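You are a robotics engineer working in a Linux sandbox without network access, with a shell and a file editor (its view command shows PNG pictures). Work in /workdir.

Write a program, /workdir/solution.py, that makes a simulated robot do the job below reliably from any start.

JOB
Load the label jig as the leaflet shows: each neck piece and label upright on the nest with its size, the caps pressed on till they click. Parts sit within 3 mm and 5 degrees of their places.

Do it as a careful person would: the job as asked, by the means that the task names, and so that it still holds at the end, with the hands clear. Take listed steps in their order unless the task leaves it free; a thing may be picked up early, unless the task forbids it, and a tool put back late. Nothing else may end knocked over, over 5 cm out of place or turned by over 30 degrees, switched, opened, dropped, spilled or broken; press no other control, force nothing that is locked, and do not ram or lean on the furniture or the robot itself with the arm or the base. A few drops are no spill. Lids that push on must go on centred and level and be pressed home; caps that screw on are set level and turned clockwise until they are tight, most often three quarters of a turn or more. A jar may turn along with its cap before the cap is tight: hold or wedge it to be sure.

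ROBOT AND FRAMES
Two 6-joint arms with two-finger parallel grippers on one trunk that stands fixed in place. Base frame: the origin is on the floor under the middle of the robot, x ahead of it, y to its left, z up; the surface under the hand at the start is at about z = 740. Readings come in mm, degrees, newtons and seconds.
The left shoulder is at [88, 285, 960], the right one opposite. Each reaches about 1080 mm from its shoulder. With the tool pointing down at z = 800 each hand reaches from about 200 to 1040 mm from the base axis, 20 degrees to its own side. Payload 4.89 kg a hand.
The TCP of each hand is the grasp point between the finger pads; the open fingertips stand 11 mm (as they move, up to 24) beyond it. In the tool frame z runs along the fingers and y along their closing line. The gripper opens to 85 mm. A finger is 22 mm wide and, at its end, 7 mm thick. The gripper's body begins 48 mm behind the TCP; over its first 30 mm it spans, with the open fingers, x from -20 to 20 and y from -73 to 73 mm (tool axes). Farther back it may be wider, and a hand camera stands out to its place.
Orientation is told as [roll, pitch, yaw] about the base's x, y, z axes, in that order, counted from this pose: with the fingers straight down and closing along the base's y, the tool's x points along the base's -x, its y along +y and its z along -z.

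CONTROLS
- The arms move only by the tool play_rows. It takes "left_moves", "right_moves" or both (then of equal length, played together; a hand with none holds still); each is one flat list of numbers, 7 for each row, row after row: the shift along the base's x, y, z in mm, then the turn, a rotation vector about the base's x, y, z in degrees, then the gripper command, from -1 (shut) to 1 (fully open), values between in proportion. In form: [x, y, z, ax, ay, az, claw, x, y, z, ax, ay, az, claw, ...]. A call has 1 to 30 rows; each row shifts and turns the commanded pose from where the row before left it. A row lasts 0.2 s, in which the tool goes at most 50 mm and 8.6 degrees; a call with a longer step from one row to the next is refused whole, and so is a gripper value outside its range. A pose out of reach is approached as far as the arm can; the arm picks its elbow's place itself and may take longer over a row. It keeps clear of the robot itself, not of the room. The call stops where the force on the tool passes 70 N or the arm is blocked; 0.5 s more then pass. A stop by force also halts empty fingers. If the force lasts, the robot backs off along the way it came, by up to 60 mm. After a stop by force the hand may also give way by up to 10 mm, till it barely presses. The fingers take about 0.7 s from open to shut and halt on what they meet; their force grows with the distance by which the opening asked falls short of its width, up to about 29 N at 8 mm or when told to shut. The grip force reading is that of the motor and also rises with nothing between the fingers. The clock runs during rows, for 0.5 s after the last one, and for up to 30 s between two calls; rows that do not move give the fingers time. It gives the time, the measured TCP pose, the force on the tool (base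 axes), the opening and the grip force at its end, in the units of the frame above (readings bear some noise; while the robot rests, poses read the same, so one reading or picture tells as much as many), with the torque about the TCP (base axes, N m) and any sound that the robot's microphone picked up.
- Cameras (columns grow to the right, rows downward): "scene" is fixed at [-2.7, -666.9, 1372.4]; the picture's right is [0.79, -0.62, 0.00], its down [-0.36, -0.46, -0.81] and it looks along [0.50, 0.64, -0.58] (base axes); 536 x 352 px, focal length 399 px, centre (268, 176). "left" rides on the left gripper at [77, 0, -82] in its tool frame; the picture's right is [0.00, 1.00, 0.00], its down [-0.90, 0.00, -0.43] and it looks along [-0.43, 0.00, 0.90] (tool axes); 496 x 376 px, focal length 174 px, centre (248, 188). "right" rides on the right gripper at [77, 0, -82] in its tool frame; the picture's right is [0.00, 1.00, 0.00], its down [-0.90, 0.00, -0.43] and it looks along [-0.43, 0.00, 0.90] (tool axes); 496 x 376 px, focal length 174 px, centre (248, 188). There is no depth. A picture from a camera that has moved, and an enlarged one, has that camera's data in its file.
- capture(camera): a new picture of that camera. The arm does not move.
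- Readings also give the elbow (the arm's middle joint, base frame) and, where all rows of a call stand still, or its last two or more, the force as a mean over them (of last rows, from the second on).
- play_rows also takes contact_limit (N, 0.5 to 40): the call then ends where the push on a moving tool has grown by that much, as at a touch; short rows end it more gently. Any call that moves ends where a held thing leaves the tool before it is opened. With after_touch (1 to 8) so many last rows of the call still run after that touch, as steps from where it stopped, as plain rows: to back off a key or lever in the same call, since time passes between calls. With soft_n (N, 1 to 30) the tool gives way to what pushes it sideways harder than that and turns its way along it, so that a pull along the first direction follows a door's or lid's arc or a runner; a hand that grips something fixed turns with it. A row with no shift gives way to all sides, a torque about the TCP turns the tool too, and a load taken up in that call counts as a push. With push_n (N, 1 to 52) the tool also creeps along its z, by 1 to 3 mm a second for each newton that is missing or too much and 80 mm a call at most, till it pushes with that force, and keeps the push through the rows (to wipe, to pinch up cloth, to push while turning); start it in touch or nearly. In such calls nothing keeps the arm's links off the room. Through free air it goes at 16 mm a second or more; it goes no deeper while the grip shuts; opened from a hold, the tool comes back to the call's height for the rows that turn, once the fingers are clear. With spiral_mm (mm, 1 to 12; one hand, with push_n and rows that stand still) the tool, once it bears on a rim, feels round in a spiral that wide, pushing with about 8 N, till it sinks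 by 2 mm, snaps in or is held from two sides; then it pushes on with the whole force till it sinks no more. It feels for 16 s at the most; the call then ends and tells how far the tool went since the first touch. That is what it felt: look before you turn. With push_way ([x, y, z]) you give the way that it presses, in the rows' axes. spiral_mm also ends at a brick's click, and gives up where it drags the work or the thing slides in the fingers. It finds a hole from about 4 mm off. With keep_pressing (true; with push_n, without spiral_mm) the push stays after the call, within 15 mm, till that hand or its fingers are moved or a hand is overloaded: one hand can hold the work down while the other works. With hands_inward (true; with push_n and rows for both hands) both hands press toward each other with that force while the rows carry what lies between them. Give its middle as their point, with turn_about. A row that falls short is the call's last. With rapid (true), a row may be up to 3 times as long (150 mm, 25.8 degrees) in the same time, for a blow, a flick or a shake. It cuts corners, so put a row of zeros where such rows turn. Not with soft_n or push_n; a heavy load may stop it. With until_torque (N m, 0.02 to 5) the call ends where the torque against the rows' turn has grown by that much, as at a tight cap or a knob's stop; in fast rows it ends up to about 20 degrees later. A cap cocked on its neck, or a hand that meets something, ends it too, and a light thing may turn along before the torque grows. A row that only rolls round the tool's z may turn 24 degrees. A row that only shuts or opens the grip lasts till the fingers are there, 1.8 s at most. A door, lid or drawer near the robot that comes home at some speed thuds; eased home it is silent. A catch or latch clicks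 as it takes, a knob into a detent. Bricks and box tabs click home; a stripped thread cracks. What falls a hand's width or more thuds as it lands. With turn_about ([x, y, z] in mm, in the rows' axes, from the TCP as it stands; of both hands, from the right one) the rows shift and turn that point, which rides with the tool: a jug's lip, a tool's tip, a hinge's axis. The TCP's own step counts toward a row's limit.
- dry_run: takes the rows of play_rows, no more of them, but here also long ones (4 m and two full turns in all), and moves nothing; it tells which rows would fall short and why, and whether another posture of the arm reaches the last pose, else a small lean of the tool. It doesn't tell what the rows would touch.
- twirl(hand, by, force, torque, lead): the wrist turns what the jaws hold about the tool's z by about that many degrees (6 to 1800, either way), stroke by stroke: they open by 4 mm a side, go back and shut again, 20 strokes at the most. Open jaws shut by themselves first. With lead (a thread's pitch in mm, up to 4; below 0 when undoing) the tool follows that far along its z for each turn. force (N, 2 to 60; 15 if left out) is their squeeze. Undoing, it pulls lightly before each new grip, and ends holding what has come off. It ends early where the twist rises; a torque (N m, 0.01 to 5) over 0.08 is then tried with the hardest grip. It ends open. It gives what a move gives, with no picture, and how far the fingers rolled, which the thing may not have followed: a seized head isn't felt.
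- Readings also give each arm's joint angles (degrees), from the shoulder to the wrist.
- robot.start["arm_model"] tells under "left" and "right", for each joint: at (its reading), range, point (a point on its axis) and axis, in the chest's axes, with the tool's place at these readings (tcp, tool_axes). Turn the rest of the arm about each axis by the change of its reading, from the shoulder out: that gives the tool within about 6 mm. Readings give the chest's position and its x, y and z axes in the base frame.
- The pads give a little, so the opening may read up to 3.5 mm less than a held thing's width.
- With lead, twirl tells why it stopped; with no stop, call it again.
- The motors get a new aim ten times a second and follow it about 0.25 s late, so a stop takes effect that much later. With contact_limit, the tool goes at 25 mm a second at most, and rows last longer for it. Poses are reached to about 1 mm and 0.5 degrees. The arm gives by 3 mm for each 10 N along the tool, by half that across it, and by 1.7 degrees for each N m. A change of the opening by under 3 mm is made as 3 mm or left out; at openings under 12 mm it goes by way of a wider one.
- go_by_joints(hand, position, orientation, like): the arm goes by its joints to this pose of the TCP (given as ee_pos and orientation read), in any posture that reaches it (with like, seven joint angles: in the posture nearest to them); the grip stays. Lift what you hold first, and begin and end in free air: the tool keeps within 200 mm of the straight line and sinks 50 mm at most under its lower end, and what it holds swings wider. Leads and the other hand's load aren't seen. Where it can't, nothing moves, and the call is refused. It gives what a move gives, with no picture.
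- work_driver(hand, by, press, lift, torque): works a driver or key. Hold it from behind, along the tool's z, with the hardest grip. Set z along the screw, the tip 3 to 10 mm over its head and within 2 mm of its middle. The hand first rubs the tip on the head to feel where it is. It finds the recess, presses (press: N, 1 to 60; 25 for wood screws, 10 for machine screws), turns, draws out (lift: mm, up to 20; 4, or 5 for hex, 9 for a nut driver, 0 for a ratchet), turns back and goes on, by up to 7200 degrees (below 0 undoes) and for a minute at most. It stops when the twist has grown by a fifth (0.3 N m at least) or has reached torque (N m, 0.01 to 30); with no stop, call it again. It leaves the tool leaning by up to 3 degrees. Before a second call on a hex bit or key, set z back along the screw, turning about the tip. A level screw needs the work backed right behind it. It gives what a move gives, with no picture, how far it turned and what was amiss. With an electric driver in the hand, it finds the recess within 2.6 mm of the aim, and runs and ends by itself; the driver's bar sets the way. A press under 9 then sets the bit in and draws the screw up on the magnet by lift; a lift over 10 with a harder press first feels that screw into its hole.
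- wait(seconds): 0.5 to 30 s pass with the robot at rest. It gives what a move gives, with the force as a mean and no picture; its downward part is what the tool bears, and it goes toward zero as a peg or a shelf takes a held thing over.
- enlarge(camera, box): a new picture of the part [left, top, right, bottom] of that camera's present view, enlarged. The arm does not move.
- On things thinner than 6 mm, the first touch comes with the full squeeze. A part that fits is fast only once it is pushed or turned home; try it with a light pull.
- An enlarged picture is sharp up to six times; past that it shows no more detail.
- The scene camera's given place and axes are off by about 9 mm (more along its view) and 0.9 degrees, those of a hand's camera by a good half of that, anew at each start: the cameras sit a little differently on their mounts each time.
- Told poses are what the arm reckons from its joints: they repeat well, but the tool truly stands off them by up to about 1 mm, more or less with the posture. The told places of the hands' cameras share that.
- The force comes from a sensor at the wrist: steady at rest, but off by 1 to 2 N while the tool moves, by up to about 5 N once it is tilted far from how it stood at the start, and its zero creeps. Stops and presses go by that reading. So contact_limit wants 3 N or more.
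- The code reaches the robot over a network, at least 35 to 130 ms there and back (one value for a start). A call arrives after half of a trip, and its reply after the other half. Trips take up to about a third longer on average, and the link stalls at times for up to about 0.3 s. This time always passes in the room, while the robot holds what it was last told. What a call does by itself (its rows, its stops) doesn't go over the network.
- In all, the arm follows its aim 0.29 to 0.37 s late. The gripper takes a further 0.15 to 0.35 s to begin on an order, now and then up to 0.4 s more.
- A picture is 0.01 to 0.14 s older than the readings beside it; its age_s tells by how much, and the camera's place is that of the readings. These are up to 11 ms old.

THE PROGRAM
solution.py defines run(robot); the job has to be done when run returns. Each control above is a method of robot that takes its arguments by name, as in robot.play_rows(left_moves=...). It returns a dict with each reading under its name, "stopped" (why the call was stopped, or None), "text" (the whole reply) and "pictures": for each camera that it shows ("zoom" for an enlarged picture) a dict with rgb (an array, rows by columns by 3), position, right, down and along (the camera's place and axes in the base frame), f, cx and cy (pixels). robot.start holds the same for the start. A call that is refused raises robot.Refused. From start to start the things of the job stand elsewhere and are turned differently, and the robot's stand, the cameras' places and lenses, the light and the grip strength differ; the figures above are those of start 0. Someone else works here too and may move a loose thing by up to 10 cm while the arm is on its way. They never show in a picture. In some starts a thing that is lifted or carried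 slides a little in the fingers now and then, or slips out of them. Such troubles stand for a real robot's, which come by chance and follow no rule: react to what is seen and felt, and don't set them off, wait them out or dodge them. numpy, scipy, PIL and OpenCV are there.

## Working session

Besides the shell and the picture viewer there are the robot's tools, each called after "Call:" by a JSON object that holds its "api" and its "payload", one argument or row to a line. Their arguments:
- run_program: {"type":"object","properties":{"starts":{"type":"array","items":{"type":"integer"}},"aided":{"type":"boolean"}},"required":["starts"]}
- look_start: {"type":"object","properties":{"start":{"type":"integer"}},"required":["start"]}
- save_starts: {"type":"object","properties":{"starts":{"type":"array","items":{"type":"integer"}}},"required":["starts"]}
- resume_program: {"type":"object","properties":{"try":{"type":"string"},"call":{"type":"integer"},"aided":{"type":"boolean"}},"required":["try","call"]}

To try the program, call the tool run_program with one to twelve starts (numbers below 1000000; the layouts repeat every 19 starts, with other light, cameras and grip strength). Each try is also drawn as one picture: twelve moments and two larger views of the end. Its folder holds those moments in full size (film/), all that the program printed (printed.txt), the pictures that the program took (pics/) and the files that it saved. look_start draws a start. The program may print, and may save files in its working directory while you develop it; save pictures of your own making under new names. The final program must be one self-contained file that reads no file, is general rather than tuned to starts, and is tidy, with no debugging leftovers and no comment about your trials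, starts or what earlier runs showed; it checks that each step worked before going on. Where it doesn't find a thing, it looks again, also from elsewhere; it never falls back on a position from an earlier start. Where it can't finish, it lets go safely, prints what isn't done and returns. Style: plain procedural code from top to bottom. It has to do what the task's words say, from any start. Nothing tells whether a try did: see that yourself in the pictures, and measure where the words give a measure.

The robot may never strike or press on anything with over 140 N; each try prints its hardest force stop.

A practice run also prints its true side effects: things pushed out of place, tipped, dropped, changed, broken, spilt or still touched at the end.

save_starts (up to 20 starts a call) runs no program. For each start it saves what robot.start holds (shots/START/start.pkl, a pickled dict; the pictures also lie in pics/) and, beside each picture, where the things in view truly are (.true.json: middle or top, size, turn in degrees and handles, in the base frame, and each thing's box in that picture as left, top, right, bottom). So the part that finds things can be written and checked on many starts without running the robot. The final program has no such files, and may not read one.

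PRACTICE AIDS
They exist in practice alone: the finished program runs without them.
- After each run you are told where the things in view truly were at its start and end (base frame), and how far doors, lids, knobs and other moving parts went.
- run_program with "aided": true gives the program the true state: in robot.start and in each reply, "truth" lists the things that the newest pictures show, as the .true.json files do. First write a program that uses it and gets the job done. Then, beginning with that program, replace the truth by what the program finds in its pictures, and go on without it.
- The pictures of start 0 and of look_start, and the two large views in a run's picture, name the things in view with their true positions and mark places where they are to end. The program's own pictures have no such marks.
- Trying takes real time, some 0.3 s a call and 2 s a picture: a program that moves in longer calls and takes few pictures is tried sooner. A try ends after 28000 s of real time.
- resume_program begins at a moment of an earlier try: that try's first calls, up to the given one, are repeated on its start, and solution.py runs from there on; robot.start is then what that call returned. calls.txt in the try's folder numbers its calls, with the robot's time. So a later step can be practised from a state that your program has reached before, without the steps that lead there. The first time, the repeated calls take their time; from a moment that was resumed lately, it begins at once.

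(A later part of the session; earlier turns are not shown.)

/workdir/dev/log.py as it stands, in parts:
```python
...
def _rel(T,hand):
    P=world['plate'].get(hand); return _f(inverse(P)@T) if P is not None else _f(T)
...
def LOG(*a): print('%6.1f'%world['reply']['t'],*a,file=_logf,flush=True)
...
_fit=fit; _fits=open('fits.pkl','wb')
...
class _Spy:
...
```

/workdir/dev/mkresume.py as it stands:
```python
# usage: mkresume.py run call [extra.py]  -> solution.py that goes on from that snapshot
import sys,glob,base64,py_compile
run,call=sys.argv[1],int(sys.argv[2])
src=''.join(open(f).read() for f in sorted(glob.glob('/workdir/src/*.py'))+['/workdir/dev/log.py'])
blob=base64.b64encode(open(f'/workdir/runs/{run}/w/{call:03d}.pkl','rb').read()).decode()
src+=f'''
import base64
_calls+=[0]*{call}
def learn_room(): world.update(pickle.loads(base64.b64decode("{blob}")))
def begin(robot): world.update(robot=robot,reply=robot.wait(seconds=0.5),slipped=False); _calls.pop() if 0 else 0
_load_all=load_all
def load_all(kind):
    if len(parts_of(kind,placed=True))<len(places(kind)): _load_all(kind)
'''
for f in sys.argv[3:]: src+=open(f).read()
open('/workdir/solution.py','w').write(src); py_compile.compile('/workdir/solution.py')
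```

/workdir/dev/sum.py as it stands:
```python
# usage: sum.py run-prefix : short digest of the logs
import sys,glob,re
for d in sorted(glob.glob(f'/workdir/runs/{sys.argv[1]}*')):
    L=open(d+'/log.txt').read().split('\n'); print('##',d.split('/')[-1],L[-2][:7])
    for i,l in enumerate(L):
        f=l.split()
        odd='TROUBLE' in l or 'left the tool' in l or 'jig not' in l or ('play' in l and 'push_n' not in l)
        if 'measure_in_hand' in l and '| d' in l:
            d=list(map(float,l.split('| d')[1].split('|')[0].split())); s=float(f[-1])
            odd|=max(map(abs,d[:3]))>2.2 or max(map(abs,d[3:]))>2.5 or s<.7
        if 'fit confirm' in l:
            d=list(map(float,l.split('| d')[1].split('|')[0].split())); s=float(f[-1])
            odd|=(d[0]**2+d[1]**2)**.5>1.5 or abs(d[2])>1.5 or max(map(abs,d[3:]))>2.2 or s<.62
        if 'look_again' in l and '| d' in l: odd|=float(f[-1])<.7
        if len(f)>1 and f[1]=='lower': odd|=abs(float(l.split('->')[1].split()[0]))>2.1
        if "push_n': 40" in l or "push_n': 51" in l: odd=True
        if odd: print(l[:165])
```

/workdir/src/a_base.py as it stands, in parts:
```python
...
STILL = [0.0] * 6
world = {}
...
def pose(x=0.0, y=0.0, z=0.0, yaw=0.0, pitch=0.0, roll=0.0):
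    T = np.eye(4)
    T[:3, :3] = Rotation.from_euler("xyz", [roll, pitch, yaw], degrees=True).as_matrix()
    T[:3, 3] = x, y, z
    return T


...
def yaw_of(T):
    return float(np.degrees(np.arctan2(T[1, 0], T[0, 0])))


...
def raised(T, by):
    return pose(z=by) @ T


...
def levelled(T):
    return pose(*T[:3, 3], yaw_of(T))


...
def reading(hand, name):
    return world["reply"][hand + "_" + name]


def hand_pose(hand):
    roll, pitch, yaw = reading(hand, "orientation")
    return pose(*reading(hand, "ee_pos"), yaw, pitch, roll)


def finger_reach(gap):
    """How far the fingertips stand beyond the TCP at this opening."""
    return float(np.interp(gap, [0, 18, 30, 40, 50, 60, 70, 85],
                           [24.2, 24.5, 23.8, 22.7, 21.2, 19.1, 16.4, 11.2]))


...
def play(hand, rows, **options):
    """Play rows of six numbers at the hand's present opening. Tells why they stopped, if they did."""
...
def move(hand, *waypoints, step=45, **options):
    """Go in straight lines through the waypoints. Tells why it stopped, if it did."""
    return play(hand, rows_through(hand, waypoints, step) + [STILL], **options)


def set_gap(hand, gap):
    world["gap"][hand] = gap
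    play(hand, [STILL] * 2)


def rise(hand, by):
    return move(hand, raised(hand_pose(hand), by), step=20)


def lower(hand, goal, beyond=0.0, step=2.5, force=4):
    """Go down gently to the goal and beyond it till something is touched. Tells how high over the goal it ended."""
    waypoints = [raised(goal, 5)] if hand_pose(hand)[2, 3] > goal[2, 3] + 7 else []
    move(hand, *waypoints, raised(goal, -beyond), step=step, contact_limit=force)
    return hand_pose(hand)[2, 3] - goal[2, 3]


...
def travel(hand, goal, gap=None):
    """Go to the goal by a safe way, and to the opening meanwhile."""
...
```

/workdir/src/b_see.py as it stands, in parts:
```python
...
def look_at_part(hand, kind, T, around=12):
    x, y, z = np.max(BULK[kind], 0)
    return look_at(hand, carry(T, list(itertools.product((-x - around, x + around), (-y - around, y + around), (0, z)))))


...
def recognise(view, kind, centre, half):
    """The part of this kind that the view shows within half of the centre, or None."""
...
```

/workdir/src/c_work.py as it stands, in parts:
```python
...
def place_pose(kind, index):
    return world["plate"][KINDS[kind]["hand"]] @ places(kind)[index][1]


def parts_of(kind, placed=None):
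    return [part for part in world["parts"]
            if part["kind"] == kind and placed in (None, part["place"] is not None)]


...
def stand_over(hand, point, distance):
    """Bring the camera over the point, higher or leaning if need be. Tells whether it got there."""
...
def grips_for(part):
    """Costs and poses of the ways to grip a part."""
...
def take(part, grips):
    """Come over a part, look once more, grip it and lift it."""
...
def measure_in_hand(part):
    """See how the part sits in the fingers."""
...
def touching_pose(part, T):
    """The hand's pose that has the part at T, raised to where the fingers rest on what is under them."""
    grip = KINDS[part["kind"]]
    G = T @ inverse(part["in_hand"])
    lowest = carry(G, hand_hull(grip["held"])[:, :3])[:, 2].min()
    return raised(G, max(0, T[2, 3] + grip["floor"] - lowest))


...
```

View /workdir/m1.png

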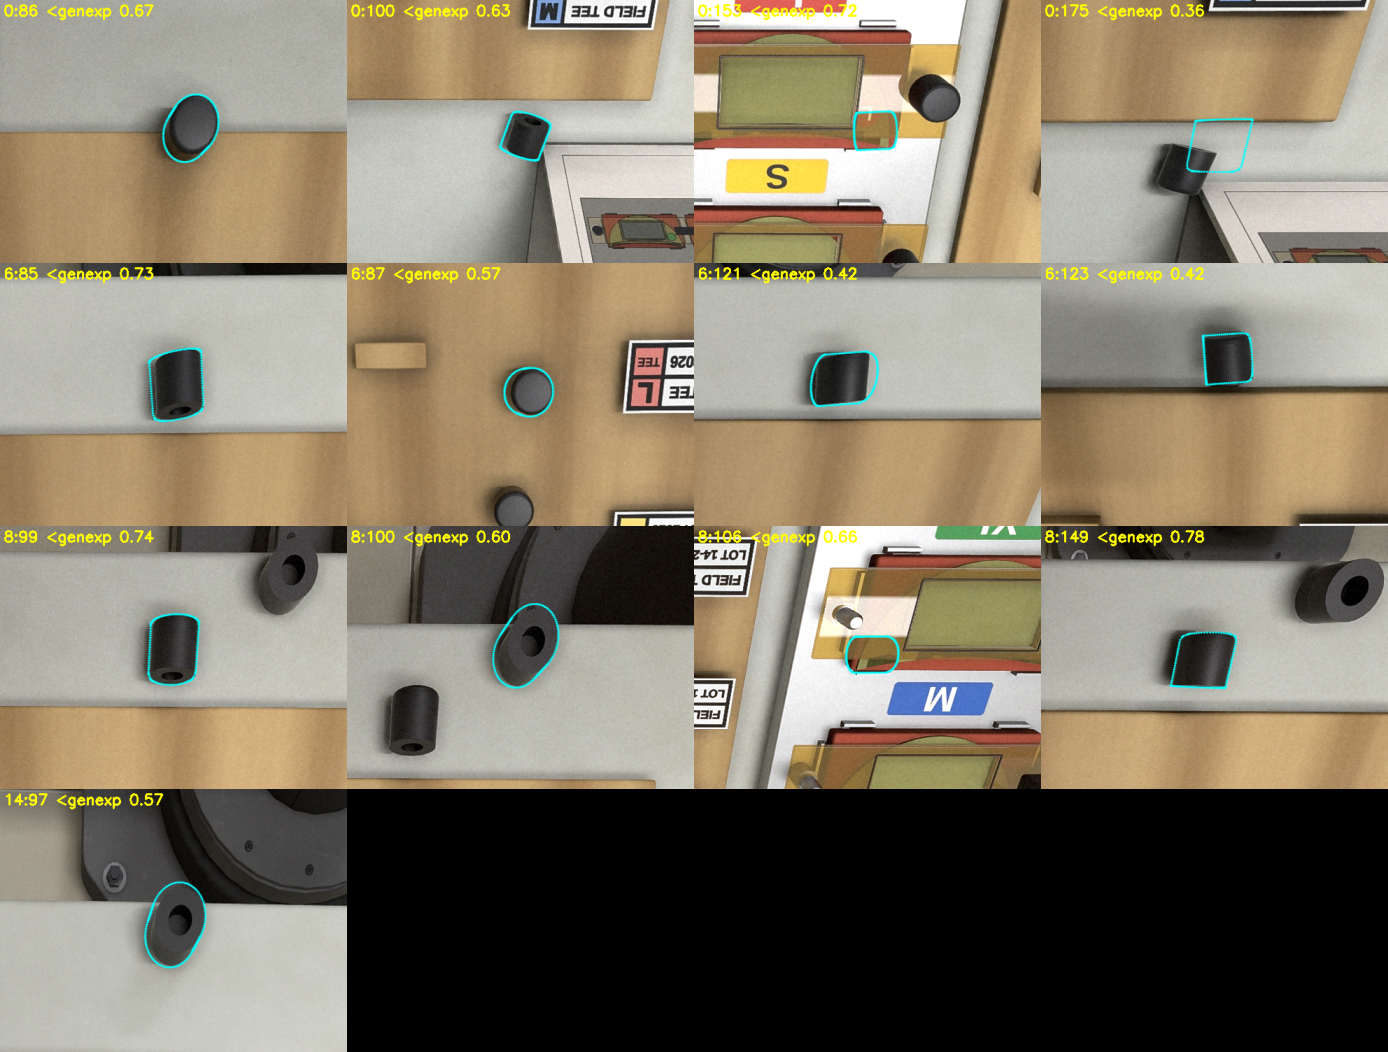

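```bash
cd /workdir && python3 dev/sum.py 022 | cut -c1-150 | head -150; grep -l "left the tool" runs/*/calls.txt runs/*/log.txt runs/*/printed.txt 2>/dev/null
```

```text
## 022_start0  665.4 
 108.7    fit confirm [37] pad None | 51.8 -58.4 0.4 -90.1 -1.5 -0.1 | d -1.6 -0.2 0.4 -0.1 -1.5 -0.1 | s 0.80
 142.2    fit measure_in_hand [44] pad None | -37.5 -59.9 30.0 90.0 0.7 -0.0 | d 0.3 -0.0 -0.1 0.2 0.5 0.0 | s 0.56
 153.1    fit confirm [46] pad None | 51.4 -58.1 1.2 -90.3 -1.3 -0.8 | d -1.9 -0.6 1.2 -0.3 -1.3 -0.8 | s 0.83
 232.3    fit confirm [66] neck piece M | 53.6 -60.8 8.3 -89.5 0.1 0.1 | d 0.8 1.6 0.3 0.5 0.1 0.1 | s 0.95
 431.7 TROUBLE examine_cap a cap is not where it was
 450.2 TROUBLE examine_cap a cap is not where it was
 475.8 TROUBLE examine_cap a cap is not where it was
 502.0 TROUBLE examine_cap a cap is not where it was
 528.2 TROUBLE examine_cap a cap is not where it was
 556.1 TROUBLE examine_cap a cap is not where it was
 584.3 TROUBLE examine_cap a cap is not where it was
 611.8 TROUBLE examine_cap a cap is not where it was
 632.1 TROUBLE examine_cap a cap is not where it was
 658.6 TROUBLE examine_cap a cap is not where it was
## 022_start10  579.7 
 225.4    fit confirm [69] neck piece L | -39.6 59.6 8.2 -89.8 -0.1 -0.3 | d 0.4 -1.6 0.2 0.2 -0.1 -0.3 | s 0.95
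 294.3    fit look_again [97] cap None | -24.8 -263.8 -4.2 -0.0 0.0 -0.1 | d -0.0 0.0 0.0 0.0 0.0 0.0 | s 0.00
 294.3 TROUBLE take a cap is not where it was
## 022_start13  662.4 
 272.1    fit measure_in_hand [76] guide None | 51.0 -1.3 36.4 90.0 -0.9 -0.3 | d -0.7 0.3 -2.9 -0.2 -1.0 0.0 | s 1.00
 475.4    fit look_again [126] cap None | -36.0 -336.1 -4.1 0.1 0.0 -0.6 | d 0.0 -0.0 -0.0 0.0 -0.0 0.0 | s 0.00
 475.4 TROUBLE take a cap is not where it was
## 022_start14  528.7 
  97.8    play {} stopped in row 5 (left hand): the held thing left the tool; the commanded pose is now the measured one [] [471.0, 168.0, 826.5] [0.2
  97.8 TROUBLE put the left hand stopped on its way (stopped in row 5 (left hand): the held thing left the tool; the commanded pose is now the measure
 209.2    fit confirm [67] neck piece S | 54.0 60.6 8.2 -90.1 -0.1 -0.1 | d -0.6 2.0 0.2 -0.1 -0.1 -0.1 | s 0.97
 252.1    fit confirm [78] neck piece S | 53.9 60.8 8.2 -90.1 -0.1 -0.0 | d -0.8 1.9 0.2 -0.1 -0.1 -0.0 | s 0.95
 398.8    fit look_again [132] cap None | 121.1 -279.3 -4.5 -0.1 -0.2 -0.3 | d 0.0 -0.0 0.0 -0.0 -0.0 0.0 | s 0.00
 398.8 TROUBLE take a cap is not where it was
 483.2 TROUBLE survey no loose cap was found
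 519.6 TROUBLE survey no loose cap was found
## 022_start15  791.9 
 108.4    fit confirm [37] pad None | 51.8 -58.3 0.5 -90.0 -1.8 0.1 | d -1.7 -0.2 0.5 0.0 -1.8 0.1 | s 0.81
 144.9    jig not confirmed 43
 163.3    fit confirm [48] pad None | 51.4 -58.1 1.0 -90.4 -1.6 -0.6 | d -1.9 -0.6 1.0 -0.4 -1.6 -0.6 | s 0.75
 361.4 TROUBLE take a cap is not in the fingers
 637.1    play {} stopped in row 7 (right hand): the held thing left the tool; the commanded pose is now the measured one [] [407.1, -59.7, 818.4] [-0
 637.1 TROUBLE put the right hand stopped on its way (stopped in row 7 (right hand): the held thing left the tool; the commanded pose is now the measu
 720.1    lower -39.5 -58.6 28.9 -88.4 -0.0 0.0 -> 6.2 err -0.5 0.4 6.2 -0.2 0.1 -0.2 [0.6, 0.1, -0.1] [0.03, 0.08, 0.02] stopped in row 11 (right han
 720.1 TROUBLE take the fingers met something beside the label
 730.4    lower -39.7 -58.3 29.0 91.6 -0.0 0.0 -> 6.1 err -0.4 -0.5 6.1 0.1 -0.2 0.1 [0.5, 0.2, 0.3] [-0.01, 0.06, 0.02] stopped in row 11 (right hand
 730.4 TROUBLE take the fingers met something beside the label
 736.6    lower -40.2 -48.6 29.4 91.6 30.0 0.0 -> 7.8 err -3.6 0.9 7.0 -0.2 0.2 -0.1 [0.5, 0.4, -0.1] [-0.1, 0.14, -0.06] stopped in row 10 (right han
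 736.6 TROUBLE take the fingers met something beside the label
 746.8    lower -39.3 -68.7 29.7 -88.4 30.0 0.0 -> 7.8 err -4.4 0.8 6.4 0.1 -0.2 0.1 [0.2, -0.6, 1.3] [0.08, 0.04, 0.0] stopped in row 11 (right hand)
 746.8 TROUBLE take the fingers met something beside the label
 753.2    lower -39.5 -59.0 28.9 -88.4 -0.0 0.0 -> 6.4 err -0.2 0.1 6.4 0.3 -0.1 -0.2 [0.3, -0.2, 0.7] [0.06, 0.05, 0.03] stopped in row 11 (right han
 753.2 TROUBLE take the fingers met something beside the label
 763.5    lower -39.8 -58.3 28.8 91.6 -0.0 0.0 -> 6.4 err -0.4 -0.5 6.4 -0.1 -0.2 0.1 [0.3, 0.2, 0.8] [0.0, -0.01, 0.01] stopped in row 11 (right hand
 763.5 TROUBLE take the fingers met something beside the label
 769.7    lower -40.1 -48.7 29.4 91.6 30.0 0.0 -> 6.4 err -3.2 -0.3 5.5 0.0 0.1 -0.0 [1.1, 0.8, -0.8] [-0.09, 0.16, -0.03] stopped in row 11 (right ha
 769.7 TROUBLE take the fingers met something beside the label
 770.8    play {} stopped in row 3 (right hand): the held thing left the tool; the commanded pose is now the measured one [] [407.0, -49.2, 826.9] [1.
 779.7    lower -38.4 -69.9 29.6 -93.5 30.0 0.0 -> 7.6 err -3.8 0.5 6.5 0.5 0.2 -0.2 [-0.2, 0.2, 0.6] [0.03, -0.08, -0.06] stopped in row 11 (right ha
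 779.7 TROUBLE take the fingers met something beside the label
 785.9    lower -37.9 -60.1 29.0 -93.6 -0.0 0.0 -> 6.3 err 0.6 -0.7 6.3 -0.3 -0.3 0.2 [0.7, 0.1, 0.7] [0.03, 0.09, 0.02] stopped in row 11 (right hand
 785.9 TROUBLE take the fingers met something beside the label
## 022_start2  521.9 
 467.2    fit measure_in_hand [137] label S | 51.2 59.1 45.3 -91.5 -0.4 -0.7 | d 0.5 -0.0 -0.3 -1.5 -0.4 -0.5 | s 0.64
 513.7    fit confirm [146] label L | -39.4 61.7 9.5 -90.1 0.3 -0.0 | d -1.7 -0.4 0.0 -0.1 0.3 -0.0 | s 1.00
 517.3    fit confirm [149] label L | -39.2 61.6 9.5 -90.1 -0.1 0.0 | d -1.6 -0.2 -0.0 -0.1 -0.1 0.0 | s 1.00
## 022_start3  423.4 
  82.2    lower 51.9 61.0 23.3 89.9 0.2 0.0 -> 5.9 err -0.4 -0.0 5.9 -0.1 -0.1 -0.0 [0.7, 0.5, 0.5] [-0.06, 0.09, 0.0] stopped in row 13 (left hand):
  82.2 TROUBLE put a pad is not in the fingers
 106.3    fit measure_in_hand [44] pad None | 51.8 65.2 31.3 89.3 2.5 0.0 | d 5.1 0.5 1.9 -0.7 2.7 0.2 | s 0.94
 109.3    lower 52.8 52.8 21.2 -89.1 2.5 0.2 -> 11.2 err -2.2 -0.3 11.1 -0.3 -0.9 -0.1 [0.5, 0.0, -0.2] [0.01, 0.07, 0.0] stopped in row 11 (left hand
 110.3    fit measure_in_hand [45] pad None | 52.1 61.8 17.3 89.9 1.7 0.5 | d 2.3 0.2 1.0 -0.4 2.4 0.4 | s 0.88
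 111.8    lower 52.9 49.6 21.6 -88.7 4.9 0.7 -> 11.9 err -2.9 -0.0 11.7 -0.0 -1.4 -0.3 [0.2, 0.3, -0.8] [-0.03, 0.04, 0.0] stopped in row 4 (left hand
 114.2    lower 53.8 49.6 21.6 -88.7 4.9 0.7 -> 13.6 err -1.3 -0.7 13.6 -0.1 0.6 0.3 [0.6, 0.3, -0.5] [-0.03, 0.06, 0.01] stopped in row 3 (left hand)
 116.6    lower 52.0 49.6 21.6 -88.7 4.9 0.7 -> 12.6 err -1.1 1.1 12.5 -0.1 -0.3 0.1 [0.3, 0.3, 0.2] [-0.02, 0.01, 0.0] stopped in row 4 (left hand): 
 119.0    lower 52.9 50.5 21.6 -88.7 4.9 0.7 -> 12.5 err -0.3 0.4 12.5 -0.1 0.1 -0.3 [0.3, 0.1, 0.0] [0.0, 0.03, 0.01] stopped in row 4 (left hand): 
 121.4    lower 52.9 48.7 21.6 -88.7 4.9 0.7 -> 12.6 err -2.2 0.1 12.5 -0.1 -0.0 0.4 [1.2, 0.2, -0.1] [0.01, 0.11, 0.03] stopped in row 4 (left hand):
 122.5 TROUBLE put the pad does not go down into its place
 129.1    lower -161.7 215.9 15.9 -88.8 4.7 0.6 -> 6.1 err -0.7 0.9 6.1 0.0 0.0 -0.1 [0.4, 0.3, -0.5] [-0.03, 0.06, 0.02] stopped in row 16 (left hand
 147.1    lower 52.1 60.3 22.5 -90.2 0.1 0.1 -> 8.5 err -1.0 0.2 8.5 0.3 0.1 0.2 [0.8, -0.3, 1.4] [0.01, 0.11, -0.01] stopped in row 12 (left hand):
 148.2    fit measure_in_hand [49] pad None | 51.5 63.0 16.6 90.1 1.6 0.3 | d 3.0 -0.3 0.5 0.2 1.7 -0.1 | s 0.90
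 149.9    lower 51.9 56.7 21.9 -90.4 1.8 -0.0 -> 9.6 err -1.3 0.4 9.5 0.1 -0.4 0.0 [-0.1, 0.4, -0.4] [-0.06, 0.03, -0.02] stopped in row 5 (left hand)
 152.7    lower 52.8 56.7 21.9 -90.4 1.8 -0.0 -> 9.4 err -1.2 0.2 9.3 0.1 -0.4 0.1 [0.3, 0.7, 0.7] [-0.07, -0.03, 0.01] stopped in row 6 (left hand): 
 155.3    lower 51.0 56.7 21.9 -90.4 1.8 -0.0 -> 9.8 err -0.1 0.9 9.8 0.1 0.3 0.0 [0.5, 1.0, 0.3] [-0.11, 0.04, 0.02] stopped in row 5 (left hand): 
 158.0    lower 51.9 57.6 21.9 -90.4 1.8 -0.0 -> 9.4 err 0.5 0.2 9.4 0.2 -0.2 0.3 [1.0, 0.5, 0.2] [-0.06, 0.09, 0.01] stopped in row 5 (left hand): 
 160.7    lower 51.9 55.8 21.9 -90.4 1.8 -0.0 -> 9.6 err -0.8 -0.0 9.6 0.2 0.2 0.0 [0.6, 0.9, 0.0] [-0.11, 0.05, 0.03] stopped in row 5 (left hand): 
 161.7 TROUBLE put the pad does not go down into its place
 188.5    lower 52.2 48.4 23.5 -90.1 44.6 -0.2 -> 8.1 err -6.0 0.0 5.4 -0.2 0.3 0.2 [0.4, 0.7, -1.3] [0.19, 0.05, 0.05] stopped in row 11 (left hand):
 191.5    lower 52.1 48.1 23.3 -90.0 44.5 -0.2 -> 8.4 err -6.3 0.1 5.5 -0.1 0.2 -0.3 [-0.4, 0.9, -1.1] [0.19, -0.02, 0.0] stopped in row 6 (left hand)
 194.2    lower 53.0 48.1 23.3 -90.0 44.5 -0.2 -> 8.2 err -5.5 -0.0 6.0 0.3 0.2 0.2 [-0.2, 0.4, -1.1] [0.23, 0.04, 0.01] stopped in row 5 (left hand):
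 197.1    lower 51.2 48.1 23.3 -90.0 44.5 -0.2 -> 8.2 err -5.9 0.6 5.6 0.1 -0.1 -0.1 [-0.6, 1.5, -0.4] [0.06, -0.01, -0.04] stopped in row 6 (left han
 199.9    lower 52.1 49.0 23.3 -90.0 44.5 -0.2 -> 8.1 err -5.3 0.2 6.1 -0.3 -0.1 0.2 [-0.4, 0.9, -1.3] [0.13, 0.02, 0.02] stopped in row 6 (left hand)
 202.7    lower 52.1 47.2 23.3 -90.0 44.5 -0.2 -> 8.2 err -5.9 0.2 5.7 0.1 0.0 -0.1 [-0.3, 0.6, -1.0] [0.19, 0.0, 0.01] stopped in row 6 (left hand): 
 203.7 TROUBLE put the pad does not go down into its place
 217.1    fit look_again [54] pad None | -161.8 226.5 2.1 90.0 0.2 0.2 | d 0.0 0.0 0.0 0.0 -0.0 -0.0 | s 0.00
 217.1 TROUBLE take a pad is not where it was
 239.6    fit measure_in_hand [67] pad None | 51.5 65.2 32.2 89.5 2.6 0.4 | d 5.4 0.2 2.1 -0.8 2.7 0.4 | s 0.94
 242.5    lower 52.3 54.1 21.1 -89.3 2.8 0.5 -> 11.2 err -1.8 0.1 11.1 -0.4 -0.6 0.1 [0.3, 0.7, 0.3] [-0.1, 0.05, 0.0] stopped in row 11 (left hand):
 245.1    lower 52.5 51.9 21.6 -88.9 4.4 0.9 -> 11.6 err -2.4 0.2 11.4 -0.2 -0.5 -0.1 [0.3, 0.1, 0.1] [-0.08, 0.09, 0.0] stopped in row 4 (left hand):
 247.6    lower 53.4 51.9 21.6 -88.9 4.4 0.9 -> 12.0 err -0.9 -0.9 11.9 0.3 0.3 -0.2 [0.5, 0.4, 0.2] [-0.02, 0.05, 0.0] stopped in row 4 (left hand): 
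 250.1    lower 51.6 51.9 21.6 -88.9 4.4 0.9 -> 11.4 err -1.4 1.6 11.3 -0.2 -0.5 -0.1 [0.3, 0.6, 0.6] [-0.11, 0.03, 0.02] stopped in row 4 (left hand)
 252.7    lower 52.5 52.8 21.6 -88.9 4.4 0.9 -> 11.7 err 0.1 0.2 11.7 0.3 0.2 -0.2 [0.4, 0.5, 0.2] [-0.04, 0.01, 0.02] stopped in row 5 (left hand): 
 255.2    lower 52.5 51.0 21.6 -88.9 4.4 0.9 -> 11.1 err -1.8 -0.2 11.0 -0.2 -0.3 0.2 [0.7, 0.5, -0.1] [-0.08, 0.05, 0.02] stopped in row 4 (left hand
 256.2 TROUBLE put the pad does not go down into its place
 262.5    lower -107.0 232.1 15.7 -87.5 4.3 0.7 -> 5.1 err -0.0 -0.4 5.1 -0.1 -0.1 0.1 [0.4, 0.0, -0.4] [0.01, 0.04, 0.01] stopped in row 16 (left han
 275.9    fit measure_in_hand [71] pad None | 51.7 64.4 31.9 89.1 2.5 0.7 | d 5.5 -0.0 1.9 -0.8 2.8 0.5 | s 0.93
 278.9    lower 52.6 52.7 22.0 -89.4 3.1 0.2 -> 11.3 err -2.4 -0.4 11.2 -0.3 -0.9 -0.1 [0.1, -0.3, 0.0] [0.05, 0.02, 0.0] stopped in row 11 (left hand
 281.4    lower 52.6 51.6 21.5 -88.9 4.8 0.6 -> 12.9 err -2.6 0.2 12.7 -0.1 -1.2 -0.3 [0.2, -0.2, 0.5] [-0.02, 0.03, 0.02] stopped in row 4 (left hand
 283.7    lower 53.5 51.6 21.5 -88.9 4.8 0.6 -> 14.4 err -1.1 -0.5 14.4 -0.1 0.6 0.1 [0.3, 0.2, 0.3] [0.0, 0.02, 0.0] stopped in row 3 (left hand): 
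 286.0    lower 51.7 51.6 21.5 -88.9 4.8 0.6 -> 13.5 err -0.8 2.0 13.5 -0.1 -0.2 0.1 [0.6, 1.2, 0.1] [-0.09, 0.01, 0.02] stopped in row 3 (left hand):
 288.3    lower 52.6 52.5 21.5 -88.9 4.8 0.6 -> 14.0 err -0.8 -1.1 14.0 0.1 -0.0 -0.3 [0.1, 0.4, -0.4] [-0.04, 0.0, -0.01] stopped in row 3 (left hand
 290.6    lower 52.6 50.7 21.5 -88.9 4.8 0.6 -> 13.4 err -2.5 0.6 13.2 0.2 -0.1 0.4 [0.6, 0.3, -0.3] [0.02, 0.04, 0.02] stopped in row 3 (left hand): 
 291.8 TROUBLE put the pad does not go down into its place
 298.1    lower -106.9 224.7 17.3 -86.2 4.6 0.6 -> 5.6 err -0.5 -0.3 5.6 -0.1 0.2 -0.1 [-0.1, 0.4, -0.4] [-0.03, -0.01, 0.01] stopped in row 16 (left 
 312.2    fit measure_in_hand [75] pad None | 52.3 65.3 32.3 89.5 2.5 0.3 | d 5.3 -0.2 2.1 -0.8 2.7 0.4 | s 0.94
 315.5    lower 52.4 53.9 21.0 -89.4 2.6 0.5 -> 11.9 err -2.2 0.5 11.8 -0.5 -0.6 -0.0 [0.4, 0.6, 0.1] [-0.04, 0.01, 0.0] stopped in row 11 (left hand)
 318.0    lower 52.4 52.3 21.4 -89.1 3.7 0.8 -> 11.8 err -1.8 0.1 11.7 -0.1 -0.7 -0.4 [0.0, 0.1, -0.6] [0.0, -0.04, 0.01] stopped in row 4 (left hand)
 320.4    lower 53.3 52.3 21.4 -89.1 3.7 0.8 -> 12.2 err -0.9 -0.2 12.2 0.4 0.3 0.0 [0.2, 0.7, 0.6] [-0.1, 0.05, 0.0] stopped in row 4 (left hand): 
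 322.9    lower 51.5 52.3 21.4 -89.1 3.7 0.8 -> 11.7 err -0.3 0.9 11.7 -0.1 -0.5 -0.1 [0.3, 0.1, 0.4] [-0.02, 0.02, 0.02] stopped in row 4 (left hand)
 325.3    lower 52.4 53.2 21.4 -89.1 3.7 0.8 -> 12.3 err -0.3 -0.3 12.3 -0.1 0.3 0.0 [0.3, -0.1, -0.8] [0.03, 0.03, 0.01] stopped in row 4 (left hand)
 327.8    lower 52.4 51.4 21.4 -89.1 3.7 0.8 -> 11.8 err -1.4 0.3 11.7 0.4 -0.2 0.2 [-0.2, 0.1, 0.1] [-0.02, -0.03, 0.0] stopped in row 4 (left hand):
 328.8 TROUBLE put the pad does not go down into its place
 335.8    lower -76.9 353.2 16.2 -89.3 3.6 0.7 -> 4.9 err -0.6 1.0 4.9 -0.1 -0.1 0.2 [-0.2, 0.2, -0.9] [-0.01, -0.03, 0.0] stopped in row 17 (left han
 354.9    lower 52.1 47.6 24.0 -90.4 45.0 -0.3 -> 7.5 err -5.5 -0.1 5.1 0.1 -0.1 -0.2 [-0.2, 1.1, -1.5] [0.19, 0.03, 0.03] stopped in row 11 (left han
 357.9    lower 52.2 47.8 23.7 -90.2 44.6 -0.2 -> 8.0 err -5.8 -0.4 5.5 -0.1 0.3 -0.2 [0.0, 1.1, -0.5] [0.11, 0.03, 0.02] stopped in row 6 (left hand)
 360.8    lower 53.1 47.8 23.7 -90.2 44.6 -0.2 -> 8.1 err -5.8 -0.1 5.6 0.1 0.0 0.0 [-0.4, 0.7, -0.6] [0.14, 0.02, -0.03] stopped in row 6 (left hand)
 363.6    lower 51.3 47.8 23.7 -90.2 44.6 -0.2 -> 8.1 err -5.4 0.8 6.0 0.1 0.1 -0.0 [-0.3, 0.3, -1.3] [0.22, 0.04, -0.02] stopped in row 6 (left hand)
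 366.4    lower 52.2 48.7 23.7 -90.2 44.6 -0.2 -> 8.1 err -5.5 -0.8 5.9 0.1 0.1 0.1 [0.0, 0.5, -1.2] [0.18, 0.02, -0.01] stopped in row 6 (left hand):
 369.2    lower 52.2 46.9 23.7 -90.2 44.6 -0.2 -> 8.0 err -6.0 0.0 5.3 -0.0 0.2 -0.0 [-1.1, 1.5, -0.6] [0.12, -0.02, -0.09] stopped in row 6 (left han
 370.3 TROUBLE put the pad does not go down into its place
 392.7    fit measure_in_hand [83] pad None | 51.7 64.9 32.7 89.6 2.8 0.4 | d 5.2 0.7 2.3 -0.3 2.7 0.4 | s 0.94
 395.9    lower 52.4 52.8 21.1 -89.3 2.9 0.4 -> 11.9 err -2.2 -0.1 11.8 -0.4 -0.6 0.2 [0.3, 0.1, -0.4] [-0.01, 0.03, -0.01] stopped in row 12 (left ha
 398.5    lower 52.6 51.1 21.5 -89.0 4.4 0.8 -> 11.1 err -1.9 0.7 11.0 -0.1 -0.9 -0.6 [0.3, -0.2, -0.6] [0.05, 0.06, -0.01] stopped in row 4 (left han
 400.9    lower 53.5 51.1 21.5 -89.0 4.4 0.8 -> 12.6 err -1.0 -1.2 12.6 0.0 0.5 0.2 [0.3, 0.3, -1.0] [-0.03, 0.0, 0.02] stopped in row 4 (left hand): 
 403.4    lower 51.7 51.1 21.5 -89.0 4.4 0.8 -> 12.0 err -0.7 1.7 12.0 0.0 -0.2 0.2 [0.4, 0.8, 0.5] [-0.09, 0.02, 0.01] stopped in row 4 (left hand): 
 405.8    lower 52.6 52.0 21.5 -89.0 4.4 0.8 -> 12.0 err -0.8 0.2 12.0 -0.1 0.1 -0.2 [0.3, 0.4, 0.4] [-0.04, 0.01, 0.01] stopped in row 4 (left hand):
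 408.4    lower 52.6 50.2 21.5 -89.0 4.4 0.8 -> 11.5 err -1.1 -0.0 11.5 0.0 -0.3 0.1 [0.8, 0.5, 0.3] [-0.04, 0.1, 0.0] stopped in row 4 (left hand): 
 409.5 TROUBLE put the pad does not go down into its place
 416.1    lower -106.1 218.4 16.3 -85.4 4.3 0.7 -> 4.8 err 0.2 1.7 4.8 -0.0 -0.4 -0.1 [0.3, -0.6, -0.5] [0.1, 0.05, -0.01] stopped in row 17 (left han
## 022_start6  595.9 
 164.7    fit confirm [46] pad None | 51.4 -58.3 0.9 -90.3 -1.2 -0.8 | d -1.7 -0.6 0.9 -0.3 -1.2 -0.8 | s 0.75
 403.6 TROUBLE examine_cap a cap is not where it was
 459.1 TROUBLE examine_cap a cap is not where it was
 475.3 TROUBLE examine_cap a cap is not where it was
 491.5 TROUBLE examine_cap a cap is not where it was
 507.8 TROUBLE examine_cap a cap is not where it was
 523.9 TROUBLE examine_cap a cap is not where it was
 540.5 TROUBLE examine_cap a cap is not where it was
 556.7 TROUBLE examine_cap a cap is not where it was
 573.1 TROUBLE examine_cap a cap is not where it was
 590.0 TROUBLE examine_cap a cap is not where it was
## 022_start7  400.8 
 115.4    fit measure_in_hand [42] pad None | 52.8 60.4 28.0 90.1 -0.4 -0.2 | d 0.1 -0.4 -2.3 -0.1 -0.5 -0.2 | s 1.00
 229.1    fit confirm [67] neck piece S | 56.3 60.1 8.1 -89.3 -0.3 0.0 | d -0.1 4.3 0.1 0.7 -0.3 0.0 | s 0.94
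runs/018_start15/log.txt
runs/022_start14/log.txt
runs/022_start15/log.txt
runs/022_start7/log.txt
runs/022_start8/log.txt
runs/022_start14/printed.txt
runs/022_start15/printed.txt
runs/022_start8/printed.txt
```

```bash
cd /workdir && for r in 018_start15 022_start14 022_start15 022_start7 022_start8 022_start3; do echo "## $r"; grep -n -m1 -B5 -A2 -E "left the tool|not in the fingers" runs/$r/log.txt | cut -c1-210; done; grep -B4 -A1 "637.1" runs/022_start15/log.txt | cut -c1-220 | head -8
```

```text
## 018_start15
269- 514.2    sticker 135 1 [-0.1  0.2]
270- 514.2    fit measure_in_hand [136] cap None | 51.3 123.5 42.7 -0.3 0.1 -0.0 | d -0.0 0.0 -0.0 0.0 -0.0 0.0 | s 0.00
271- 514.2    best [136] cap None | 51.3 123.5 42.7 -0.3 0.1 -0.0 | d -0.0 0.0 -0.0 0.0 -0.0 0.0 | s 0.00
272- 514.2 TROUBLE put the cap is not seen clearly in the fingers
273- 514.2 let_go right call 540
274: 517.9    play {} stopped in row 13 (right hand): the held thing left the tool; the commanded pose is now the measured one [] [282.2, -264.6, 821.7] [0.3, -1.2, 0.3]
275- 520.7    lower -164.1 -264.6 2.1 -14.4 -0.2 -0.1 -> 33.4 err 0.7 0.2 33.4 -0.0 -0.1 0.0 [0.0, -0.3, 1.5] [0.05, 0.0, 0.03] stopped in row 11 (right hand)
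276- 522.2    gap 26 25.9 0.0
## 022_start14
26-  86.2 take ('pad', None) call 95
27-  89.2    fit look_again [34] pad None | -207.8 208.8 -5.6 96.3 0.9 -10.9 | d 0.1 -0.4 0.1 0.6 0.9 -1.6 | s 1.00
28-  92.3    lower -212.1 208.6 16.7 96.3 0.9 -10.9 -> 0.4 err 0.2 0.1 0.5 0.3 -0.1 -0.2 [0.5, 0.4, 0.6] [-0.03, 0.05, -0.03] 
29-  94.8    gap 48 54.1 25.8
30-  96.1 put ('pad', None) 1 call 102
31:  97.8    play {} stopped in row 5 (left hand): the held thing left the tool; the commanded pose is now the measured one [] [471.0, 168.0, 826.5] [0.2, 0.3, 0.5]
32-  97.8 TROUBLE put the left hand stopped on its way (stopped in row 5 (left hand): the held thing left the tool; the commanded pose is now the measured one)
33-  97.8 let_go left call 105
## 022_start15
194- 353.6    cap [107, 108, 109] -231.6 -178.7 6.0 179.9 0.2 -0.0 tilt 180 s 0.89 bore 0.99 0.20
195- 353.6 take ('cap', None) call 353
196- 356.4    fit look_again [110] cap None | -231.7 -178.6 4.6 179.9 0.3 0.0 | d 0.1 0.1 1.4 0.0 -0.1 -0.1 | s 0.88
197- 359.8    lower -231.7 -178.5 21.0 -0.1 -0.0 0.0 -> 0.4 err 0.5 0.8 0.4 -0.1 -0.2 -0.2 [0.0, 0.1, -0.4] [-0.01, -0.01, 0.01] 
198- 361.4    gap 0 0.0 20.1
199: 361.4 TROUBLE take a cap is not in the fingers
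200- 361.4 let_go right call 359
201- 363.1    gap 26 25.9 0.0
## 022_start7
90- 230.4 == load_one neck piece call 217
91- 230.4 take ('neck piece', 'S') call 217
92- 232.0    fit look_again [68] neck piece S | 56.2 60.2 8.3 -89.3 -0.3 0.1 | d -0.2 -0.1 0.1 -0.0 -0.0 0.1 | s 0.92
93- 235.3    lower 53.4 60.2 26.7 90.7 -0.0 0.0 -> -0.0 err -0.1 -0.4 -0.0 -0.1 0.3 0.1 [0.0, -0.3, 0.1] [0.01, 0.03, -0.01] 
94- 237.1    gap 44 43.9 5.0
95: 237.1 TROUBLE take a neck piece is not in the fingers
96- 237.1 let_go left call 223
97- 238.8    gap 56 55.6 0.1
## 022_start8
16-  65.8 take ('pad', None) call 80
17-  71.0    fit look_again [31] pad None | -77.0 226.3 -3.9 90.0 0.0 -0.3 | d 0.8 0.7 3.2 0.1 -0.9 -1.1 | s 0.99
18-  74.3    lower -77.0 226.3 18.8 90.0 -0.0 0.0 -> -0.3 err 0.0 -0.2 -0.3 -0.2 0.1 0.0 [0.2, -0.3, 0.6] [0.03, 0.02, 0.01] 
19-  76.6    gap 48 54.4 18.0
20-  77.9 put ('pad', None) 0 call 87
21:  79.7    play {} stopped in row 5 (left hand): the held thing left the tool; the commanded pose is now the measured one [] [465.4, 50.1, 827.0] [-0.3, -0.6, 0.5]
22-  79.7 TROUBLE put the left hand stopped on its way (stopped in row 5 (left hand): the held thing left the tool; the commanded pose is now the measured one)
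23-  79.7 let_go left call 90
## 022_start3
17-  73.1    lower -76.8 226.1 18.8 90.0 -0.0 0.0 -> 0.2 err 0.6 0.4 0.2 -0.2 0.1 0.1 [-0.2, 0.1, 0.3] [0.0, -0.03, 0.0] 
18-  75.2    gap 48 54.4 18.3
19-  76.4 put ('pad', None) 0 call 86
20-  78.9    fit measure_in_hand [32] pad None | 52.1 58.6 30.2 89.9 0.0 -0.0 | d -0.4 0.2 0.0 -0.1 0.2 0.0 | s 0.99
21-  82.2    lower 51.9 61.0 23.3 89.9 0.2 0.0 -> 5.9 err -0.4 -0.0 5.9 -0.1 -0.1 -0.0 [0.7, 0.5, 0.5] [-0.06, 0.09, 0.0] stopped in row 13 (left hand):
22:  82.2 TROUBLE put a pad is not in the fingers
23-  82.2 let_go left call 92
24-  83.7    gap 64 64.0 0.1
 628.6    fit look_again [171] label XL | 9.8 -197.5 2.5 -90.0 0.1 0.1 | d 0.4 -0.2 0.2 -0.0 -0.1 0.1 | s 1.00
 631.8    lower 9.8 -197.5 22.6 -90.0 -0.0 0.0 -> 0.5 err -0.4 0.1 0.5 -0.0 -0.2 -0.0 [0.2, -0.1, -0.5] [0.02, 0.03, 0.01] 
 633.6    gap 25 28.1 19.0
 634.9 put ('label', 'XL') 3 call 690
 637.1    play {} stopped in row 7 (right hand): the held thing left the tool; the commanded pose is now the measured one [] [407.1, -59.7, 818.4] [-0.1, -0.3, -0.2]
 637.1 TROUBLE put the right hand stopped on its way (stopped in row 7 (right hand): the held thing left the tool; the commanded pose is now the measured one)
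 637.1 let_go right call 693
 638.3    gap 34 34.4 0.0
```

```bash
cd /workdir && sed -n 52,100p runs/022_start7/log.txt | cut -c1-170; ls runs/022_start7/w | tr '\n' ' '; python3 - <<'E'
import json,glob
f=sorted(glob.glob('/workdir/shots/7/pics/*left*.true.json'))[0]
d=json.load(open(f)); 
for t in (d if isinstance(d,list) else d.get('things',d)): print(str(t)[:260])
E
```

```text
 174.5 put ('pad', None) 3 call 168
 178.1    fit measure_in_hand [54] pad None | -38.4 -59.8 30.3 90.1 -0.1 0.3 | d -0.0 0.2 0.0 0.1 0.2 0.0 | s 0.80
 182.0    lower -38.0 -59.7 23.5 90.2 -0.3 -0.1 -> -0.1 err 0.7 0.2 -0.1 -0.4 0.1 -0.2 [-0.4, -1.0, -0.8] [0.12, -0.06, -0.02] stopped in row 15 (left hand):
 183.6    gap 64 64.4 0.0
 184.9 confirm ('pad', None) 3 call 176
 184.9    fit confirm [55] pad None | -38.3 -59.7 0.1 -90.3 -0.2 -0.1 | d -0.3 -0.3 0.1 -0.3 -0.2 -0.1 | s 0.77
 188.9 confirm ('pad', None) 3 call 180
 188.9    fit confirm [56] pad None | -38.1 -59.8 0.4 -90.5 0.4 -0.2 | d -0.2 -0.1 0.4 -0.5 0.4 -0.2 | s 0.94
 188.9 confirm ('pad', None) 1 call 181
 188.9    fit confirm [57] pad None | 51.8 -60.2 0.5 -90.2 -0.5 0.4 | d 0.2 -0.2 0.5 -0.2 -0.5 0.4 | s 0.85
 188.9 confirm ('pad', None) 0 call 182
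 188.9    fit confirm [58] pad None | 51.5 60.7 0.6 -90.2 -0.0 0.4 | d -0.7 -0.5 0.6 -0.2 -0.0 0.4 | s 0.84
 188.9 confirm ('pad', None) 2 call 183
 188.9    fit confirm [59] pad None | -37.9 60.1 0.8 -90.3 1.0 1.0 | d -0.1 0.1 0.8 -0.3 1.0 1.0 | s 0.94
 188.9 == load_one neck piece call 184
 188.9 take ('neck piece', 'M') call 184
 193.3    fit look_again [60] neck piece M | 42.3 217.8 3.2 -89.3 -0.4 -0.0 | d -0.2 -0.4 0.2 -0.1 -0.3 -0.1 | s 0.95
 196.6    lower 39.5 217.8 21.4 90.7 -0.0 0.0 -> -1.0 err -0.5 0.4 -1.0 -0.2 -0.1 -0.1 [0.5, -0.9, -0.4] [0.12, 0.11, 0.0] 
 198.7    gap 44 48.4 20.1
 200.1 put ('neck piece', 'M') 1 call 191
 203.1    fit measure_in_hand [62] neck piece M | 51.8 -60.8 42.6 -89.7 0.1 0.4 | d 0.1 0.3 0.1 0.1 0.1 0.6 | s 1.00
 207.1    lower 49.4 -59.8 29.8 89.8 -0.4 0.5 -> -0.5 err 0.5 0.1 -0.5 -0.2 -0.1 -0.5 [0.0, -0.4, 0.7] [0.03, 0.0, 0.0] stopped in row 16 (left hand):
 208.7    gap 56 56.4 0.1
 210.0 confirm ('neck piece', 'M') 1 call 199
 210.0    fit confirm [63] neck piece M | 51.5 -59.3 8.1 -90.3 -0.4 -0.0 | d -0.7 -0.5 0.1 -0.3 -0.4 -0.0 | s 0.94
 210.0 == load_one neck piece call 200
 210.0 take ('neck piece', 'S') call 200
 213.2    fit look_again [64] neck piece S | 125.4 218.8 3.2 -89.3 -0.3 -0.4 | d -0.4 -0.4 0.4 -0.0 0.0 -0.6 | s 0.95
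 216.5    lower 122.6 218.7 21.4 90.7 -0.0 0.0 -> -0.2 err 0.6 0.2 -0.2 -0.1 -0.1 0.0 [0.2, -0.5, -0.1] [0.03, 0.03, -0.02] 
 218.6    gap 44 48.4 19.5
 220.0 put ('neck piece', 'S') 0 call 207
 222.4    fit measure_in_hand [66] neck piece S | 51.3 59.4 41.4 -89.9 -0.6 -0.6 | d 0.5 -0.6 0.2 -0.1 -0.1 -0.5 | s 0.94
 226.2    lower 49.3 60.8 30.0 90.0 -0.5 -0.9 -> -0.1 err -0.4 -0.4 -0.1 0.1 -0.4 -0.1 [-0.1, 0.5, 1.6] [-0.07, 0.01, 0.01] stopped in row 15 (left hand):
 227.8    gap 56 56.4 0.2
 229.1 confirm ('neck piece', 'S') 0 call 215
 229.1    fit confirm [67] neck piece S | 56.3 60.1 8.1 -89.3 -0.3 0.0 | d -0.1 4.3 0.1 0.7 -0.3 0.0 | s 0.94
 229.1 TROUBLE confirm the neck piece does not sit true
 229.1 let_go left call 216
 230.4 == load_one neck piece call 217
 230.4 take ('neck piece', 'S') call 217
 232.0    fit look_again [68] neck piece S | 56.2 60.2 8.3 -89.3 -0.3 0.1 | d -0.2 -0.1 0.1 -0.0 -0.0 0.1 | s 0.92
 235.3    lower 53.4 60.2 26.7 90.7 -0.0 0.0 -> -0.0 err -0.1 -0.4 -0.0 -0.1 0.3 0.1 [0.0, -0.3, 0.1] [0.01, 0.03, -0.01] 
 237.1    gap 44 43.9 5.0
 237.1 TROUBLE take a neck piece is not in the fingers
 237.1 let_go left call 223
 238.8    gap 56 55.6 0.1
 240.4 == load_one neck piece call 225
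 240.4 survey neck piece call 225
 244.2    best [70] neck piece None | 40.8 355.5 3.4 -89.1 1.4 -0.1 | d -0.9 0.4 0.4 0.2 1.4 -0.1 | s 0.70
097.pkl 129.pkl 145.pkl 161.pkl 184.pkl 200.pkl 217.pkl 225.pkl 252.pkl 261.pkl 287.pkl 295.pkl 312.pkl 329.pkl 346.pkl {'name': 'label jig plate', 'centre': [545.0, -100.0, 757.0], 'size': [280.0, 190.0, 34.0], 'yaw': -90.0, 'tilt': 0, 'foot_top_z': [740.0, 774.0], 'box': [7, 95, 200, 202]}
{'name': 'silicone pad', 'centre': [468.0, 264.0, 752.0], 'size': [108.0, 56.0, 8.0], 'yaw': -90.0, 'tilt': 0, 'foot_top_z': [748.0, 756.0], 'box': [289, 84, 364, 125]}
{'name': 'small neck piece', 'centre': [635.0, 127.0, 756.0], 'size': [95.0, 54.0, 2.0], 'yaw': -90.0, 'tilt': 0, 'foot_top_z': [755.0, 757.0], 'box': [219, 186, 265, 211]}
{'name': 'small neck label', 'centre': [485.0, -297.0, 755.0], 'size': [56.0, 28.0, 0.0], 'yaw': -90.0, 'tilt': 0, 'foot_top_z': [755.0, 755.0]}
{'name': 'silicone pad', 'centre': [468.0, 126.0, 752.0], 'size': [108.0, 56.0, 8.0], 'yaw': -90.0, 'tilt': 0, 'foot_top_z': [748.0, 756.0], 'box': [203, 86, 273, 126]}
{'name': 'medium neck piece', 'centre': [552.0, 127.0, 756.0], 'size': [98.0, 54.0, 2.0], 'yaw': -90.0, 'tilt': 0, 'foot_top_z': [755.0, 757.0], 'box': [215, 143, 268, 173]}
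{'name': 'medium neck label', 'centre': [625.0, -297.0, 755.0], 'size': [57.0, 28.0, 0.0], 'yaw': -90.0, 'tilt': 0, 'foot_top_z': [755.0, 755.0], 'box': [11, 190, 47, 203]}
{'name': 'silicone pad', 'centre': [358.0, 284.0, 752.0], 'size': [108.0, 56.0, 8.0], 'yaw': 30.0, 'tilt': 0, 'foot_top_z': [748.0, 756.0], 'box': [325, 0, 387, 68]}
{'name': 'large neck piece', 'centre': [635.0, 263.0, 756.0], 'size': [101.0, 54.0, 2.0], 'yaw': -90.0, 'tilt': 0, 'foot_top_z': [755.0, 757.0], 'box': [284, 186, 334, 210]}
{'name': 'large neck label', 'centre': [415.0, -297.0, 755.0], 'size': [57.0, 28.0, 0.0], 'yaw': -90.0, 'tilt': 0, 'foot_top_z': [755.0, 755.0]}
{'name': 'silicone pad', 'centre': [382.0, 126.0, 752.0], 'size': [108.0, 56.0, 8.0], 'yaw': -90.0, 'tilt': 0, 'foot_top_z': [748.0, 756.0], 'box': [194, 10, 277, 64]}
{'name': 'extra large neck piece', 'centre': [552.0, 263.0, 756.0], 'size': [104.0, 54.0, 2.0], 'yaw': -90.0, 'tilt': 0, 'foot_top_z': [755.0, 757.0], 'box': [286, 142, 344, 172]}
{'name': 'extra large neck label', 'centre': [555.0, -297.0, 755.0], 'size': [58.0, 28.0, 0.0], 'yaw': -90.0, 'tilt': 0, 'foot_top_z': [755.0, 755.0], 'box': [0, 155, 28, 170]}
{'name': 'window guide', 'centre': [510.0, -425.0, 765.0], 'size': [270.0, 44.0, 21.0], 'yaw': 0.0, 'tilt': 0, 'foot_top_z': [755.0, 776.0]}
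{'name': 'window guide', 'centre': [510.0, -500.0, 765.0], 'size': [270.0, 44.0, 21.0], 'yaw': 0.0, 'tilt': 0, 'foot_top_z': [755.0, 776.0]}
{'name': 'clamp cap', 'centre': [685.0, -397.0, 748.0], 'size': [18.0, 18.0, 17.0], 'yaw': -8.0, 'tilt': 0, 'foot_top_z': [740.0, 757.0], 'box': [0, 215, 12, 225]}
```

```bash
cd /workdir && cat > dev/x2.py <<'E'
def see(h,kind,T,half=40):
    stand_over(h,T[:3,3],190)
    p=recognise(look_at_part(h,kind,T,half),kind,T[:3,3],half)
    LOG('SEE',_rel(p['T'],h) if p else None); return p
def peek(h,p,tag):
    T,s=_fit([look_at_part(h,p['kind'],p['T'])],p['kind'],p['size'],p['T'],(8,8,1.5,5,3,3),0.45); LOG('PEEK',tag,_rel(T,h),'%.2f'%s,'hand',_rel(hand_pose(h),h),reading(h,'finger_gap'),reading(h,'wrist_force')); p['T']=T
def run(robot):
    begin(_Spy(robot)); learn_room(); h='left'; P=world['plate'][h]; kind='neck piece'
    p=[q for q in parts_of(kind,False) if q['size']=='S'][0]
    take(p,grips_for(p))
    goal=touching_pose(p,place_pose(kind,0)); travel(h,raised(goal,30)); measure_in_hand(p)
    goal=touching_pose(p,place_pose(kind,0)); lower(h,goal,beyond=4)
    p['T']=hand_pose(h)@p['in_hand']; peek(h,p,'down')
    set_gap(h,51.5); peek(h,p,'51.5'); set_gap(h,56); peek(h,p,'56'); world['held']=None; rise(h,40); peek(h,p,'up')
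    # drag on the pad
    G=levelled(p['T'])@pose(0,-5,1.5,90)@pose(z=finger_reach(50))
    if abs(yaw_of(G))>120: G=G@pose(yaw=180)
    travel(h,raised(G,30),gap=50); lower(h,G,beyond=3); here=hand_pose(h)
    move(h,raised(here,-1.5),step=2); LOG('pressed',reading(h,'wrist_force')); here=hand_pose(h)
    move(h,pose(-4,3)@here,step=1); LOG('dragged',_rel(here,h),'->',_rel(hand_pose(h),h),reading(h,'wrist_force')); rise(h,40); peek(h,p,'dragged')
    p['place']=0
    # drop on the tray
    p=[q for q in parts_of(kind,False)][0]
    take(p,grips_for(p)); travel(h,P@pose(-80,300,60,90)); set_gap(h,60); world['held']=None
    q=see(h,kind,P@pose(-80,300,-4,-90)); p['T']=q['T']
    G=levelled(p['T'])@pose(0,-2.8,0,180)@pose(z=finger_reach(54))
    travel(h,raised(G,30),gap=54); set_gap(h,54); lower(h,G,beyond=3); peek(h,p,'around')
    world['gap'][h]=44; play(h,[STILL]*6,push_n=5); peek(h,p,'pinched'); rise(h,20); LOG('gap',reading(h,'finger_gap')); look_at_part(h,kind,p['T']); set_gap(h,56)
    q=see(h,kind,P@pose(-80,300,-4,-90)); p['T']=q['T']
    G=levelled(p['T'])@pose(0,-5,1.5,90)@pose(z=finger_reach(50))
    if abs(yaw_of(G))>120: G=G@pose(yaw=180)
    travel(h,raised(G,30),gap=50); lower(h,G,beyond=3); here=hand_pose(h)
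    move(h,raised(here,-1.5),step=2); LOG('pressed',reading(h,'wrist_force')); here=hand_pose(h)
    move(h,pose(30,20)@here@pose(yaw=20),step=4); LOG('dragged',_rel(here,h),'->',_rel(hand_pose(h),h),reading(h,'wrist_force')); rise(h,40)
    q=see(h,kind,P@pose(-50,320,-4,-70),60)
E
python3 dev/mkresume.py 022_start7 200 dev/x2.py
```

```text
(no output)
```

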